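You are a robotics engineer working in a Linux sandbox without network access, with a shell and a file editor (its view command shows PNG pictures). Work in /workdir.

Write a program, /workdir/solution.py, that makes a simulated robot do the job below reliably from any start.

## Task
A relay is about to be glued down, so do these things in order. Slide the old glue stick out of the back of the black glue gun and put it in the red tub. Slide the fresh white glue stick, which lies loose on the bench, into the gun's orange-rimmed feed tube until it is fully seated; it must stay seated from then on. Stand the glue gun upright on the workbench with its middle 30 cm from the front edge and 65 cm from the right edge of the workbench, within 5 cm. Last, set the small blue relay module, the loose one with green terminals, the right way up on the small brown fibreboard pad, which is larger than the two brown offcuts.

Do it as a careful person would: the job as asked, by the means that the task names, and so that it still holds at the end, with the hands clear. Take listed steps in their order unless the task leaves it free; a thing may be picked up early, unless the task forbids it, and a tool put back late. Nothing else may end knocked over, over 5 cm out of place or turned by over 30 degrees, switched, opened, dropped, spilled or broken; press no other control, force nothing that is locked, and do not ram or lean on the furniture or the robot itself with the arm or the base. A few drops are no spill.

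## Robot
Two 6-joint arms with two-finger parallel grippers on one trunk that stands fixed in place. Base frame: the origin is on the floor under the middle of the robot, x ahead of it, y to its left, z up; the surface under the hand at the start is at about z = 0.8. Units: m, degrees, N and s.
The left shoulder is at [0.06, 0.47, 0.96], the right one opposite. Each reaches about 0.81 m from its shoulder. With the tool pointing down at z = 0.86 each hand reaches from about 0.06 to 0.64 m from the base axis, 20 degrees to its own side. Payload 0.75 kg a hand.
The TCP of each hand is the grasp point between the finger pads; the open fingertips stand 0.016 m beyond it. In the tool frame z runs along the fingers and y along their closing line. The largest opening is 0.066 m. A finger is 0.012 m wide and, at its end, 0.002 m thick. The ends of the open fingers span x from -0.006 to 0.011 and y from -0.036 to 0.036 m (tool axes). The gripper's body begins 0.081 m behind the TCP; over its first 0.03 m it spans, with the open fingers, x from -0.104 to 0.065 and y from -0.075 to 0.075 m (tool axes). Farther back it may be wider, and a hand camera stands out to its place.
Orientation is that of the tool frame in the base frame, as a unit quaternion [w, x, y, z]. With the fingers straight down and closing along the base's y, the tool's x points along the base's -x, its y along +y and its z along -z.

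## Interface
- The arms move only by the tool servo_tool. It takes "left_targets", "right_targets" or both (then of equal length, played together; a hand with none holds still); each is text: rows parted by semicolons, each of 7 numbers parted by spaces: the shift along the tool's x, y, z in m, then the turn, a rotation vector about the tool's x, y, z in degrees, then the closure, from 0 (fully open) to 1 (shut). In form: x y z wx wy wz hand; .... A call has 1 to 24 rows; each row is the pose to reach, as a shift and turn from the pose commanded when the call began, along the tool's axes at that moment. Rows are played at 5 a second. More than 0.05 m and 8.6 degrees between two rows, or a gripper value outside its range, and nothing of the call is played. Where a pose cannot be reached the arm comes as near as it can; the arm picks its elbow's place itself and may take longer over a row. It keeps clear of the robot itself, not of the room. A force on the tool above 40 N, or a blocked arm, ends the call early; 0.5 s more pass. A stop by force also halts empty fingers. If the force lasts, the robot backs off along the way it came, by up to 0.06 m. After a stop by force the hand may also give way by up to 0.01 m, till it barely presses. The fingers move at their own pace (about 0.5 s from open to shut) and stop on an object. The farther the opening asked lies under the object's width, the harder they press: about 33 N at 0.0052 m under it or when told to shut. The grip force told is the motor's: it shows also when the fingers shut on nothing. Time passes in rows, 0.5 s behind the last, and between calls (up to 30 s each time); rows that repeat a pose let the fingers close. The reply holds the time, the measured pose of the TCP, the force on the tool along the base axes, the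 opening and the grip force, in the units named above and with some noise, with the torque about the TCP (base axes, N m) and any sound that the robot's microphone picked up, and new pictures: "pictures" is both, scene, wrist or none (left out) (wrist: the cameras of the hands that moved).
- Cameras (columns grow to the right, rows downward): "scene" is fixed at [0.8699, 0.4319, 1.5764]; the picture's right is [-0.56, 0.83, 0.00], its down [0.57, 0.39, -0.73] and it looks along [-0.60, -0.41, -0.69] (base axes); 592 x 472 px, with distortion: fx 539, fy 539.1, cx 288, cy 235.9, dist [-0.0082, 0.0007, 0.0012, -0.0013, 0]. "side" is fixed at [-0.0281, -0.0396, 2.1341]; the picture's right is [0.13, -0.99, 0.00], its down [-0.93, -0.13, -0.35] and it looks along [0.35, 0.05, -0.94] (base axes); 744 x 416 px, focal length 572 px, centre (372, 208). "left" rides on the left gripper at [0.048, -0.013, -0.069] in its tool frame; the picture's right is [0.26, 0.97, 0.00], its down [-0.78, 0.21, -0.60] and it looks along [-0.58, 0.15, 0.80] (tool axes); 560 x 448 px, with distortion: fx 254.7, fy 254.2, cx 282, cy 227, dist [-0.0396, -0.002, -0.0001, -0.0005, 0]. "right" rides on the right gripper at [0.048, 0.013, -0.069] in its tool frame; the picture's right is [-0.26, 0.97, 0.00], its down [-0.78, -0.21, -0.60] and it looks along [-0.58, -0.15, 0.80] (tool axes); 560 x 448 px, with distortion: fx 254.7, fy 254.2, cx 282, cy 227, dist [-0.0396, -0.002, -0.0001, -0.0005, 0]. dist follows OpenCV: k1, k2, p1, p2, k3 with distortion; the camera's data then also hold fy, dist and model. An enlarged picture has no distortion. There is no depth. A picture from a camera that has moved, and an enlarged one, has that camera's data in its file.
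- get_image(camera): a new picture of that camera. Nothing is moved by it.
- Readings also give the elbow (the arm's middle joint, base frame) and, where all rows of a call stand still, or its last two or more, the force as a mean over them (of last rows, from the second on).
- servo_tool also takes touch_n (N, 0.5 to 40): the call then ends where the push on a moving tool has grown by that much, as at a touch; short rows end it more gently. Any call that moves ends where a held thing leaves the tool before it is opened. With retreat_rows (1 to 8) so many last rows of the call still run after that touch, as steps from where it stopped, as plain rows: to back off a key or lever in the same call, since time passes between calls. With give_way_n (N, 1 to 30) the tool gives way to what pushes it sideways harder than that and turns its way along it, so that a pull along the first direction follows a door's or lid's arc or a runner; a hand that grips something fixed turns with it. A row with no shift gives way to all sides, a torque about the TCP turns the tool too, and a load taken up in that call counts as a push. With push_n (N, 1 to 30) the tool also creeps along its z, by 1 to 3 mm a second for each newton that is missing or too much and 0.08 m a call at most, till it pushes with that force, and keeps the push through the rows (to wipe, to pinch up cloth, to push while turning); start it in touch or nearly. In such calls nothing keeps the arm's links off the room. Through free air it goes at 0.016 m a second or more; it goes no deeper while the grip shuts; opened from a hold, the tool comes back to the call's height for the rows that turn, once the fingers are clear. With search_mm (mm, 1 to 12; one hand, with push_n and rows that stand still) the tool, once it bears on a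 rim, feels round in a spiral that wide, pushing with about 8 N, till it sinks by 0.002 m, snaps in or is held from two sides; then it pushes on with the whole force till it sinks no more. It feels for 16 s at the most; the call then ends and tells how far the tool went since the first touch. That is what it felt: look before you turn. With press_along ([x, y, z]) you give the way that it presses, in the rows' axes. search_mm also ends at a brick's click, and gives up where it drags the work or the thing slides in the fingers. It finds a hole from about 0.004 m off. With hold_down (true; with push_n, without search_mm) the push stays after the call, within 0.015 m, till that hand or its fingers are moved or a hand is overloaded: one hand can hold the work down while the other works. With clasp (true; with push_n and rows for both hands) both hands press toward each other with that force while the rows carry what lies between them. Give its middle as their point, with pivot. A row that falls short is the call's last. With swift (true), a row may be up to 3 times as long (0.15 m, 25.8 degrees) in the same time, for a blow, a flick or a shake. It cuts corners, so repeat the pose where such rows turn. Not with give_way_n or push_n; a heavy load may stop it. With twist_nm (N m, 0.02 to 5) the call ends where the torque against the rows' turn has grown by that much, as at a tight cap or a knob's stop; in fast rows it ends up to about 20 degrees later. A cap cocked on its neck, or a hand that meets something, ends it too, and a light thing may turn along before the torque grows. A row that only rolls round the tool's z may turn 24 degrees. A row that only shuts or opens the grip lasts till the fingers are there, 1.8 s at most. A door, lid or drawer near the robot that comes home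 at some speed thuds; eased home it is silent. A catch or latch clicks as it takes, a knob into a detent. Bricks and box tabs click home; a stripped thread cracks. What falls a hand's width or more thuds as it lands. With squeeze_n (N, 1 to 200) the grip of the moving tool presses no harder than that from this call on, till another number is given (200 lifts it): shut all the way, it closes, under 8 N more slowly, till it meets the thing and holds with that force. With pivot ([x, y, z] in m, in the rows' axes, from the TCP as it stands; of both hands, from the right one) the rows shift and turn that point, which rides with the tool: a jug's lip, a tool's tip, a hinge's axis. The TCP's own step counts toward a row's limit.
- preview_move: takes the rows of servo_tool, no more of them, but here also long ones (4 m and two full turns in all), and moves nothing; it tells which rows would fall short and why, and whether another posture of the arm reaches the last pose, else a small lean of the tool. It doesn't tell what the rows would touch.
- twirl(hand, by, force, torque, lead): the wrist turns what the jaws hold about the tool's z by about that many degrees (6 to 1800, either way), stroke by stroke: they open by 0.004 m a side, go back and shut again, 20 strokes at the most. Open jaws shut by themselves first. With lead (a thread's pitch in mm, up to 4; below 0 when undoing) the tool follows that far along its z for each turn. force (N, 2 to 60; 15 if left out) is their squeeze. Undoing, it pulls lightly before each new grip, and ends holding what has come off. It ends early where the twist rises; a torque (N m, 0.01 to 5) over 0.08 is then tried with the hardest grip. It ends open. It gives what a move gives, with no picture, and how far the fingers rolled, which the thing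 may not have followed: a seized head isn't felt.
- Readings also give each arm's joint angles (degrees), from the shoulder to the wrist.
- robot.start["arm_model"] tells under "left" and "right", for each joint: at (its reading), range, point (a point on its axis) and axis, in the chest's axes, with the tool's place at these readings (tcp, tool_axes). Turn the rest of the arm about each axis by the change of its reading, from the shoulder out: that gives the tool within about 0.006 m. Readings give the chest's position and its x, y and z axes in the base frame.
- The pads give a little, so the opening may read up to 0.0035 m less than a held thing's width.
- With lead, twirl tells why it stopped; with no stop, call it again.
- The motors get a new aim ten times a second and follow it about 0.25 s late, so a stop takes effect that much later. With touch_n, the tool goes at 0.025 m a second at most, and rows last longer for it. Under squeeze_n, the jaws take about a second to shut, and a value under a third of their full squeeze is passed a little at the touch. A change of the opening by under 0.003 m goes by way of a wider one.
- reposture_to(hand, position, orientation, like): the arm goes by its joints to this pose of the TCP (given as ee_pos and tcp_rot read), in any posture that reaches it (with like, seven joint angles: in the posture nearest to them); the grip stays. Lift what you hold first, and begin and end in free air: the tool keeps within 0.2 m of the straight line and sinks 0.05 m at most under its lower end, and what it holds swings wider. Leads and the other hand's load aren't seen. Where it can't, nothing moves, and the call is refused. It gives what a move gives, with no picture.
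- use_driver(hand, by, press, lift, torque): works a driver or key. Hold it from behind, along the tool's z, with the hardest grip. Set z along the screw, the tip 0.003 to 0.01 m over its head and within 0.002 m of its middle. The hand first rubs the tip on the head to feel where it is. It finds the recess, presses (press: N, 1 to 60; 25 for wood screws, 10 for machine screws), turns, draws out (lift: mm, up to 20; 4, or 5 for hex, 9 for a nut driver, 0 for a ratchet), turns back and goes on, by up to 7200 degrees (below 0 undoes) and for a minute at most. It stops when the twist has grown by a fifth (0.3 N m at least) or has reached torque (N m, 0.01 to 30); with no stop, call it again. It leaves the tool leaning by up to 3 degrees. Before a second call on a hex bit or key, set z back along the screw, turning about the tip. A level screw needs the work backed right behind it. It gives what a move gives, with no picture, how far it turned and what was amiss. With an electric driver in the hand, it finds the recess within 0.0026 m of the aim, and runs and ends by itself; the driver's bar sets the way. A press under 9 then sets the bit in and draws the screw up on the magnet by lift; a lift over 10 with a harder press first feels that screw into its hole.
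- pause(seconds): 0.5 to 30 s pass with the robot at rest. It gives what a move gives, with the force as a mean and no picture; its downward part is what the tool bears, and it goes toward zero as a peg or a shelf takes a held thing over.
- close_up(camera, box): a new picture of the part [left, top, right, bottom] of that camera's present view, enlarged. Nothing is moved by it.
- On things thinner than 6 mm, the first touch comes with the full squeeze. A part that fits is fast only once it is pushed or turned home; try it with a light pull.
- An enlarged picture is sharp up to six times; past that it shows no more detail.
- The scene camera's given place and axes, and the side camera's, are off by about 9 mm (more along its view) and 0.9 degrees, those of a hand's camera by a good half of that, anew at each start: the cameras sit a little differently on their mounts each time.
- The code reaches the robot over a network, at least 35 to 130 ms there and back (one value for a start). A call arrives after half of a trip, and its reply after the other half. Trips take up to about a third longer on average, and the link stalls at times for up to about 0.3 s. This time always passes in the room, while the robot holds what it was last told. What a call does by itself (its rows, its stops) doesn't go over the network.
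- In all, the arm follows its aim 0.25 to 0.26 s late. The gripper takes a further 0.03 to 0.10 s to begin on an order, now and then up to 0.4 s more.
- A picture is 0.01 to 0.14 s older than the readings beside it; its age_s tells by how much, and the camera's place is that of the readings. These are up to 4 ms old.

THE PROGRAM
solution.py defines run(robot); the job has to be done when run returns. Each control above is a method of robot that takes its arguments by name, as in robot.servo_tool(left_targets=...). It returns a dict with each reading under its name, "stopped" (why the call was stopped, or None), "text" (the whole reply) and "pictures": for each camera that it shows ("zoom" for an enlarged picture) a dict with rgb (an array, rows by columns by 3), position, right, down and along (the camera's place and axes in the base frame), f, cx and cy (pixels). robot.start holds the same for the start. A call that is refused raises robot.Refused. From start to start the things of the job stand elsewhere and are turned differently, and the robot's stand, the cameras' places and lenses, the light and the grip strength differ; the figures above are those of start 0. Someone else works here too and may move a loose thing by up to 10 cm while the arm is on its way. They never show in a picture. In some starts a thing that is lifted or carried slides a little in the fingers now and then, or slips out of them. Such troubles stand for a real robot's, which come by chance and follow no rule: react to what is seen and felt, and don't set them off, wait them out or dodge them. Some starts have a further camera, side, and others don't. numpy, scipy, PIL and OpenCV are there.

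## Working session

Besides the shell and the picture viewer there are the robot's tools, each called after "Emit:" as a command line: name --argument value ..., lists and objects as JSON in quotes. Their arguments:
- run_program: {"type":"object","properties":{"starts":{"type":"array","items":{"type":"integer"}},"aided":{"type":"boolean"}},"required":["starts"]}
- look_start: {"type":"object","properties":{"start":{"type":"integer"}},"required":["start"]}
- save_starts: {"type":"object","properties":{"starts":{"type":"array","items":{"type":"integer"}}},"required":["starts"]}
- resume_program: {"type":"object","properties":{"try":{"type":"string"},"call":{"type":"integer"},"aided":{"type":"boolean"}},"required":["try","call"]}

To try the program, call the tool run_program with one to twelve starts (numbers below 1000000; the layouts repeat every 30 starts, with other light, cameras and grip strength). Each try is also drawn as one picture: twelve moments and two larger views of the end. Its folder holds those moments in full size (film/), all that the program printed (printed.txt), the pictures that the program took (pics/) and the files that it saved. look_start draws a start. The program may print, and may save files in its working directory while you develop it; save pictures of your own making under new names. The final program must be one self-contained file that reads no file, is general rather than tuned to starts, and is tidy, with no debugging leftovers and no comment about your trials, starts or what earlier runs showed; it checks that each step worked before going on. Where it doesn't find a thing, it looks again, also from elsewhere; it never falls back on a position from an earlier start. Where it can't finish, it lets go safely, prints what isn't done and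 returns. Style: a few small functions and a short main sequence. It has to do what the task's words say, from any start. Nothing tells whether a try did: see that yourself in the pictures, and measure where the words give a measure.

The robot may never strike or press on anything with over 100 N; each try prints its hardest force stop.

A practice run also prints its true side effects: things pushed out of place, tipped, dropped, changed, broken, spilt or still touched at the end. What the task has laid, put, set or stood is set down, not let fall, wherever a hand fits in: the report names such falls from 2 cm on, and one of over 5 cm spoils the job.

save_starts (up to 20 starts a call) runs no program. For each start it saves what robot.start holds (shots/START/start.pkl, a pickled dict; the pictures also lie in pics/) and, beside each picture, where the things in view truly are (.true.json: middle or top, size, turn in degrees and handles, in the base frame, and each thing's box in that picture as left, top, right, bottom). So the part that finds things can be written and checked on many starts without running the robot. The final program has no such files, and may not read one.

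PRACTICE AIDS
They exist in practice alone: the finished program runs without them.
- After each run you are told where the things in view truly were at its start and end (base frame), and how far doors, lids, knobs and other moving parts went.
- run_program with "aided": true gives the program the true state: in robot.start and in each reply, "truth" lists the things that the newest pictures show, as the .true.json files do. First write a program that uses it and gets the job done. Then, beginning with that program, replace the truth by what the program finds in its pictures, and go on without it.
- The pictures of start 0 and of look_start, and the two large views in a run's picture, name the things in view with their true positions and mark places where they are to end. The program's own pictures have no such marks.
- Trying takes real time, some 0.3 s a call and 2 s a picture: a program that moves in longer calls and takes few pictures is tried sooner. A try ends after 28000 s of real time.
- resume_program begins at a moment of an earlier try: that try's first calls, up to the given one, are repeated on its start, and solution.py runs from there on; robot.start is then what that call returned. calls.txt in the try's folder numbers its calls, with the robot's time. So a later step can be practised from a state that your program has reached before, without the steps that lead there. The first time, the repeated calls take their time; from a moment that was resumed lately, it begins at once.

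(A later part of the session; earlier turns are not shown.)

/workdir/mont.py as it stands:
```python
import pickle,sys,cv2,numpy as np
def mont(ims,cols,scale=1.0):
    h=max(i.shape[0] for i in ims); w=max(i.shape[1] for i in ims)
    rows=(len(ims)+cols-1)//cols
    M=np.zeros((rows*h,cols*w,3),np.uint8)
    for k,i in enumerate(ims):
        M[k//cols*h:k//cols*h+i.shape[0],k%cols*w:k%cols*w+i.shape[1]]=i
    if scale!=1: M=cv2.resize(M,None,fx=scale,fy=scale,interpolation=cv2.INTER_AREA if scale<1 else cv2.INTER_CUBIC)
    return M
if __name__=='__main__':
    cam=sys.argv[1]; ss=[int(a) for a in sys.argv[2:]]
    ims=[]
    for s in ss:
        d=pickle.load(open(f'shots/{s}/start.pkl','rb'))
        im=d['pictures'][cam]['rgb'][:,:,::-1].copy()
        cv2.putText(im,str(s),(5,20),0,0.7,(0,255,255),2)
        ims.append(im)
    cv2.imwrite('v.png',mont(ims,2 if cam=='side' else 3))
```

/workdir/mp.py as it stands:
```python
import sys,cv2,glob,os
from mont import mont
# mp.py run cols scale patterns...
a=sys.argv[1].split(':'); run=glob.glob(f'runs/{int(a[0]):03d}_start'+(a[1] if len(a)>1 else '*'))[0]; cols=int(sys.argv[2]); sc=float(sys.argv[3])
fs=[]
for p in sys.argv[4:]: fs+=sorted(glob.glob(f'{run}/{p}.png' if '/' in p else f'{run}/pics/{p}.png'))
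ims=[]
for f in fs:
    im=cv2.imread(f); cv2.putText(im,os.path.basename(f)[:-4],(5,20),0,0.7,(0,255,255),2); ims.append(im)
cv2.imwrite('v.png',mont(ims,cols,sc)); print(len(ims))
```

View /workdir/v.png

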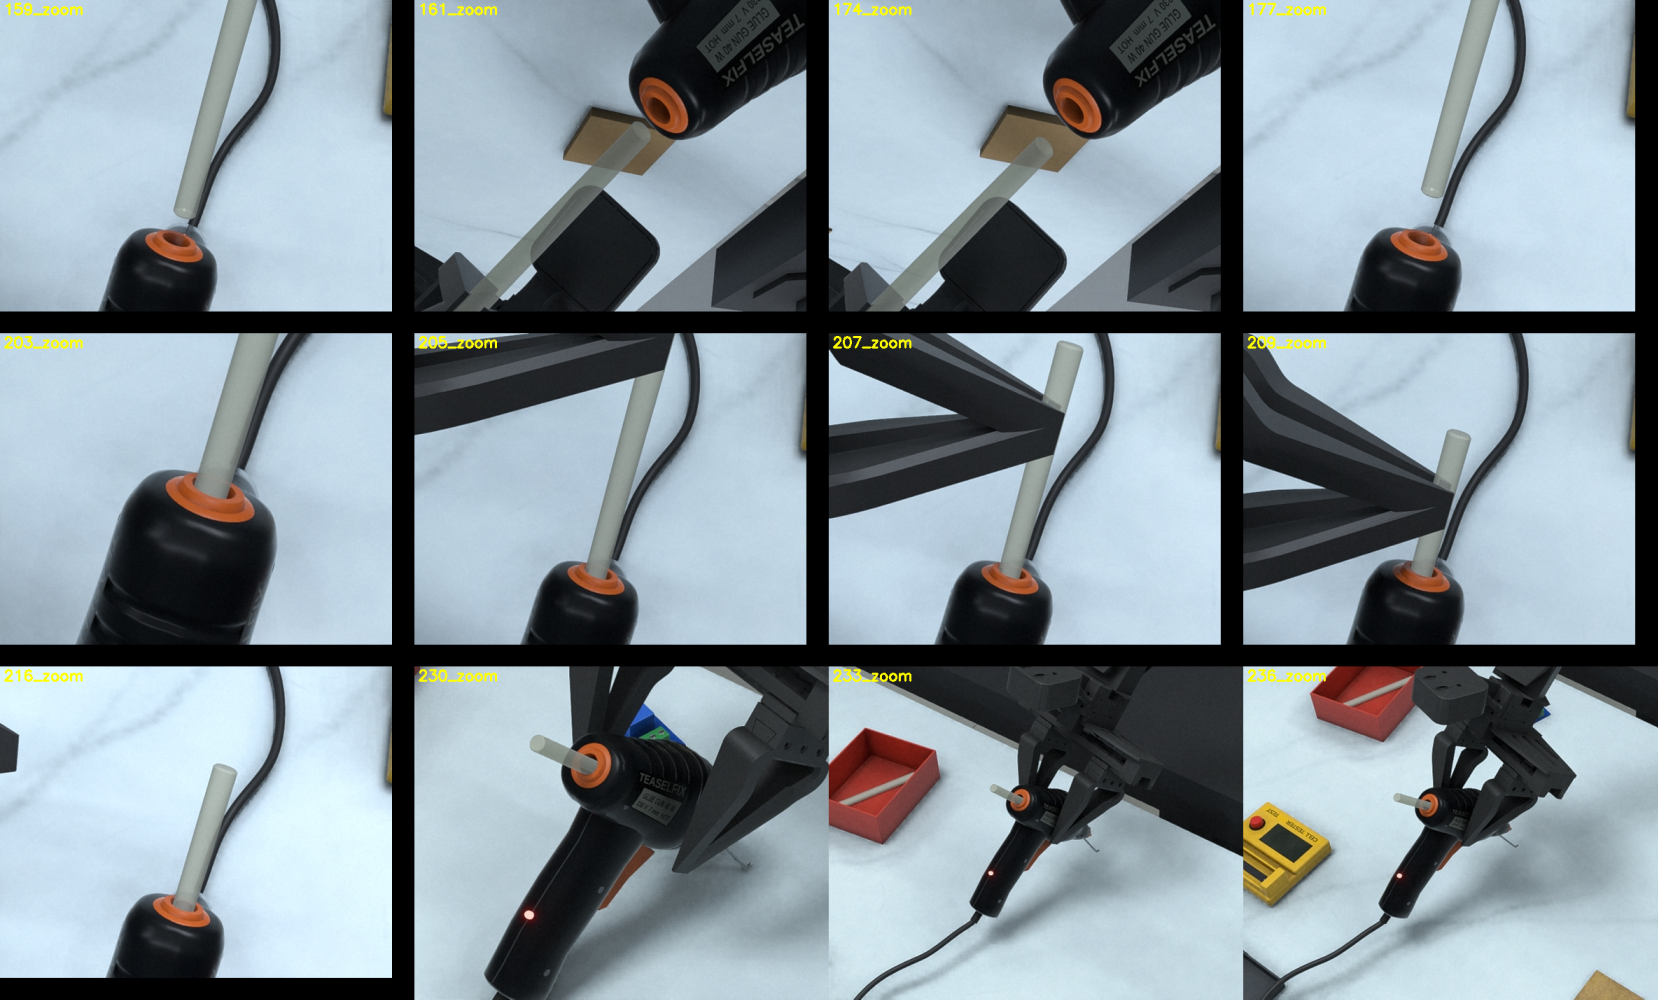

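```bash
cd /workdir && python mp.py 14:29 4 0.7 '05[3-9]*' '06*' '09*' '1*'
```

```text
9
```

View /workdir/v.png

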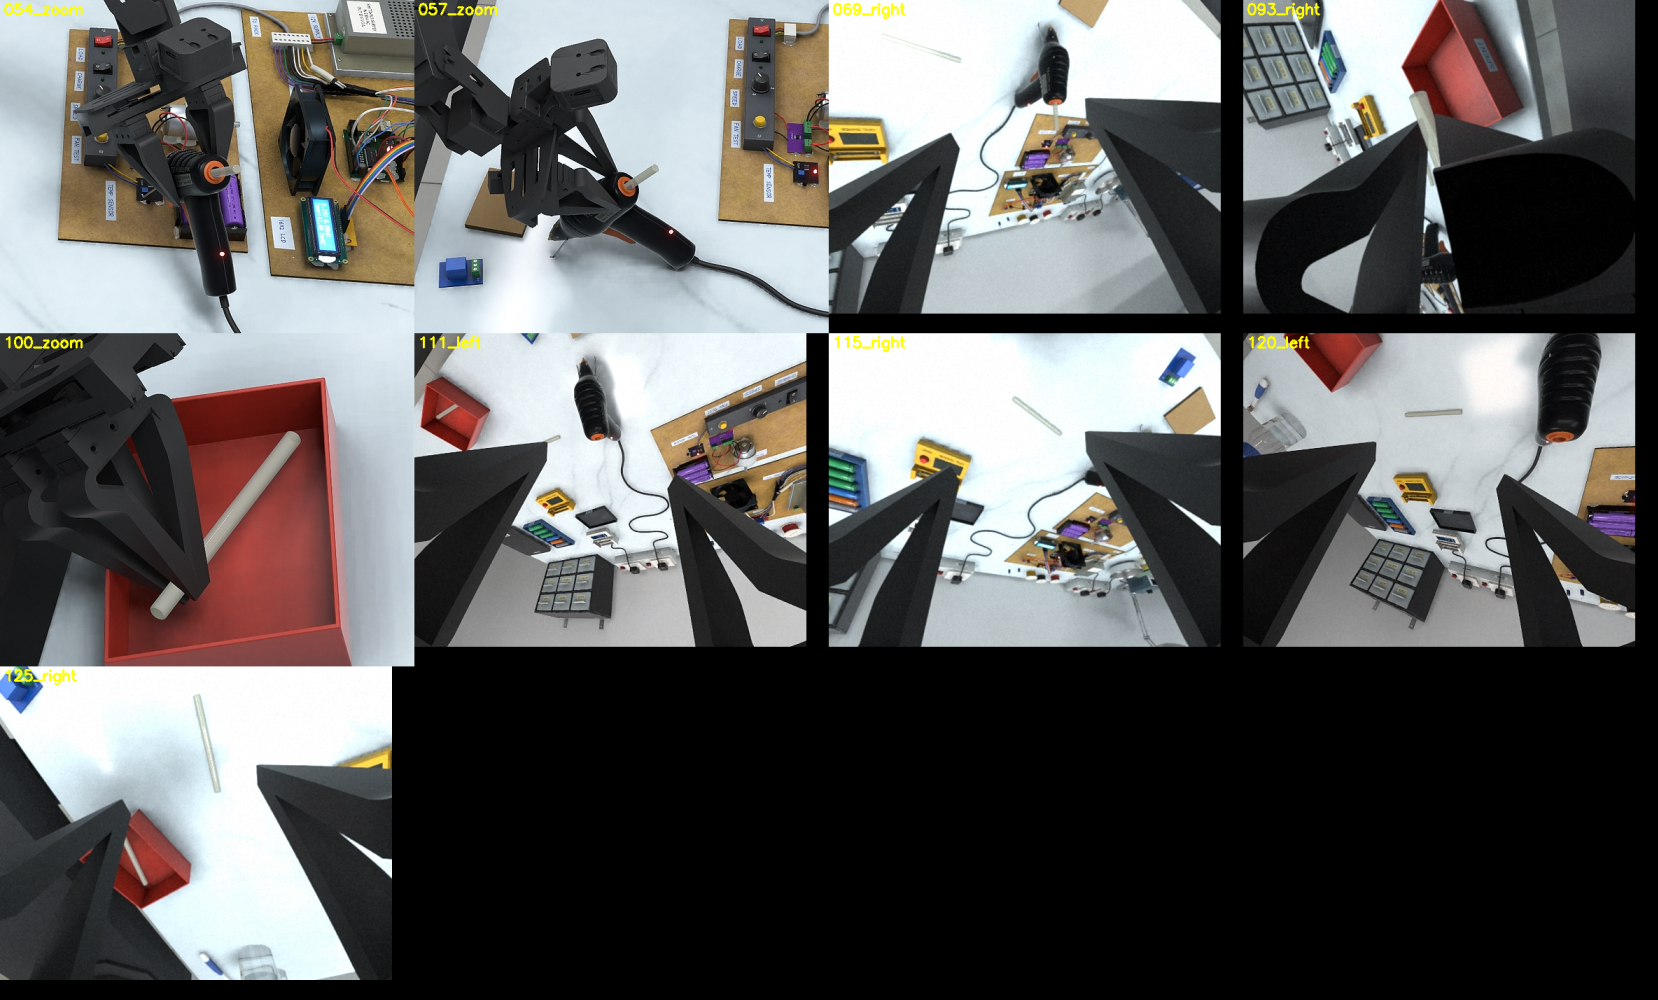

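```bash
cd /workdir && ls runs/013_start0/film runs/014_start29/film | tr '\n' ' '; python - <<'E'
import cv2,glob
from mont import mont
fs=['shots/0/pics/000_side.png']+sorted(glob.glob('runs/013_start0/film/*.png'))[-3:]
cv2.imwrite('v.png',mont([cv2.imread(f) for f in fs],2,0.9))
E
```

```text
runs/013_start0/film: 00_0s.png 01_21s.png 02_35s.png 03_72s.png 04_84s.png 05_104s.png 06_121s.png 07_144s.png 08_161s.png 09_194s.png 10_218s.png 11_245s.png  runs/014_start29/film: 00_0s.png 01_14s.png 02_29s.png 03_39s.png 04_73s.png 05_90s.png 06_115s.png 07_129s.png 08_146s.png 09_164s.png 10_183s.png 11_196s.png 
```

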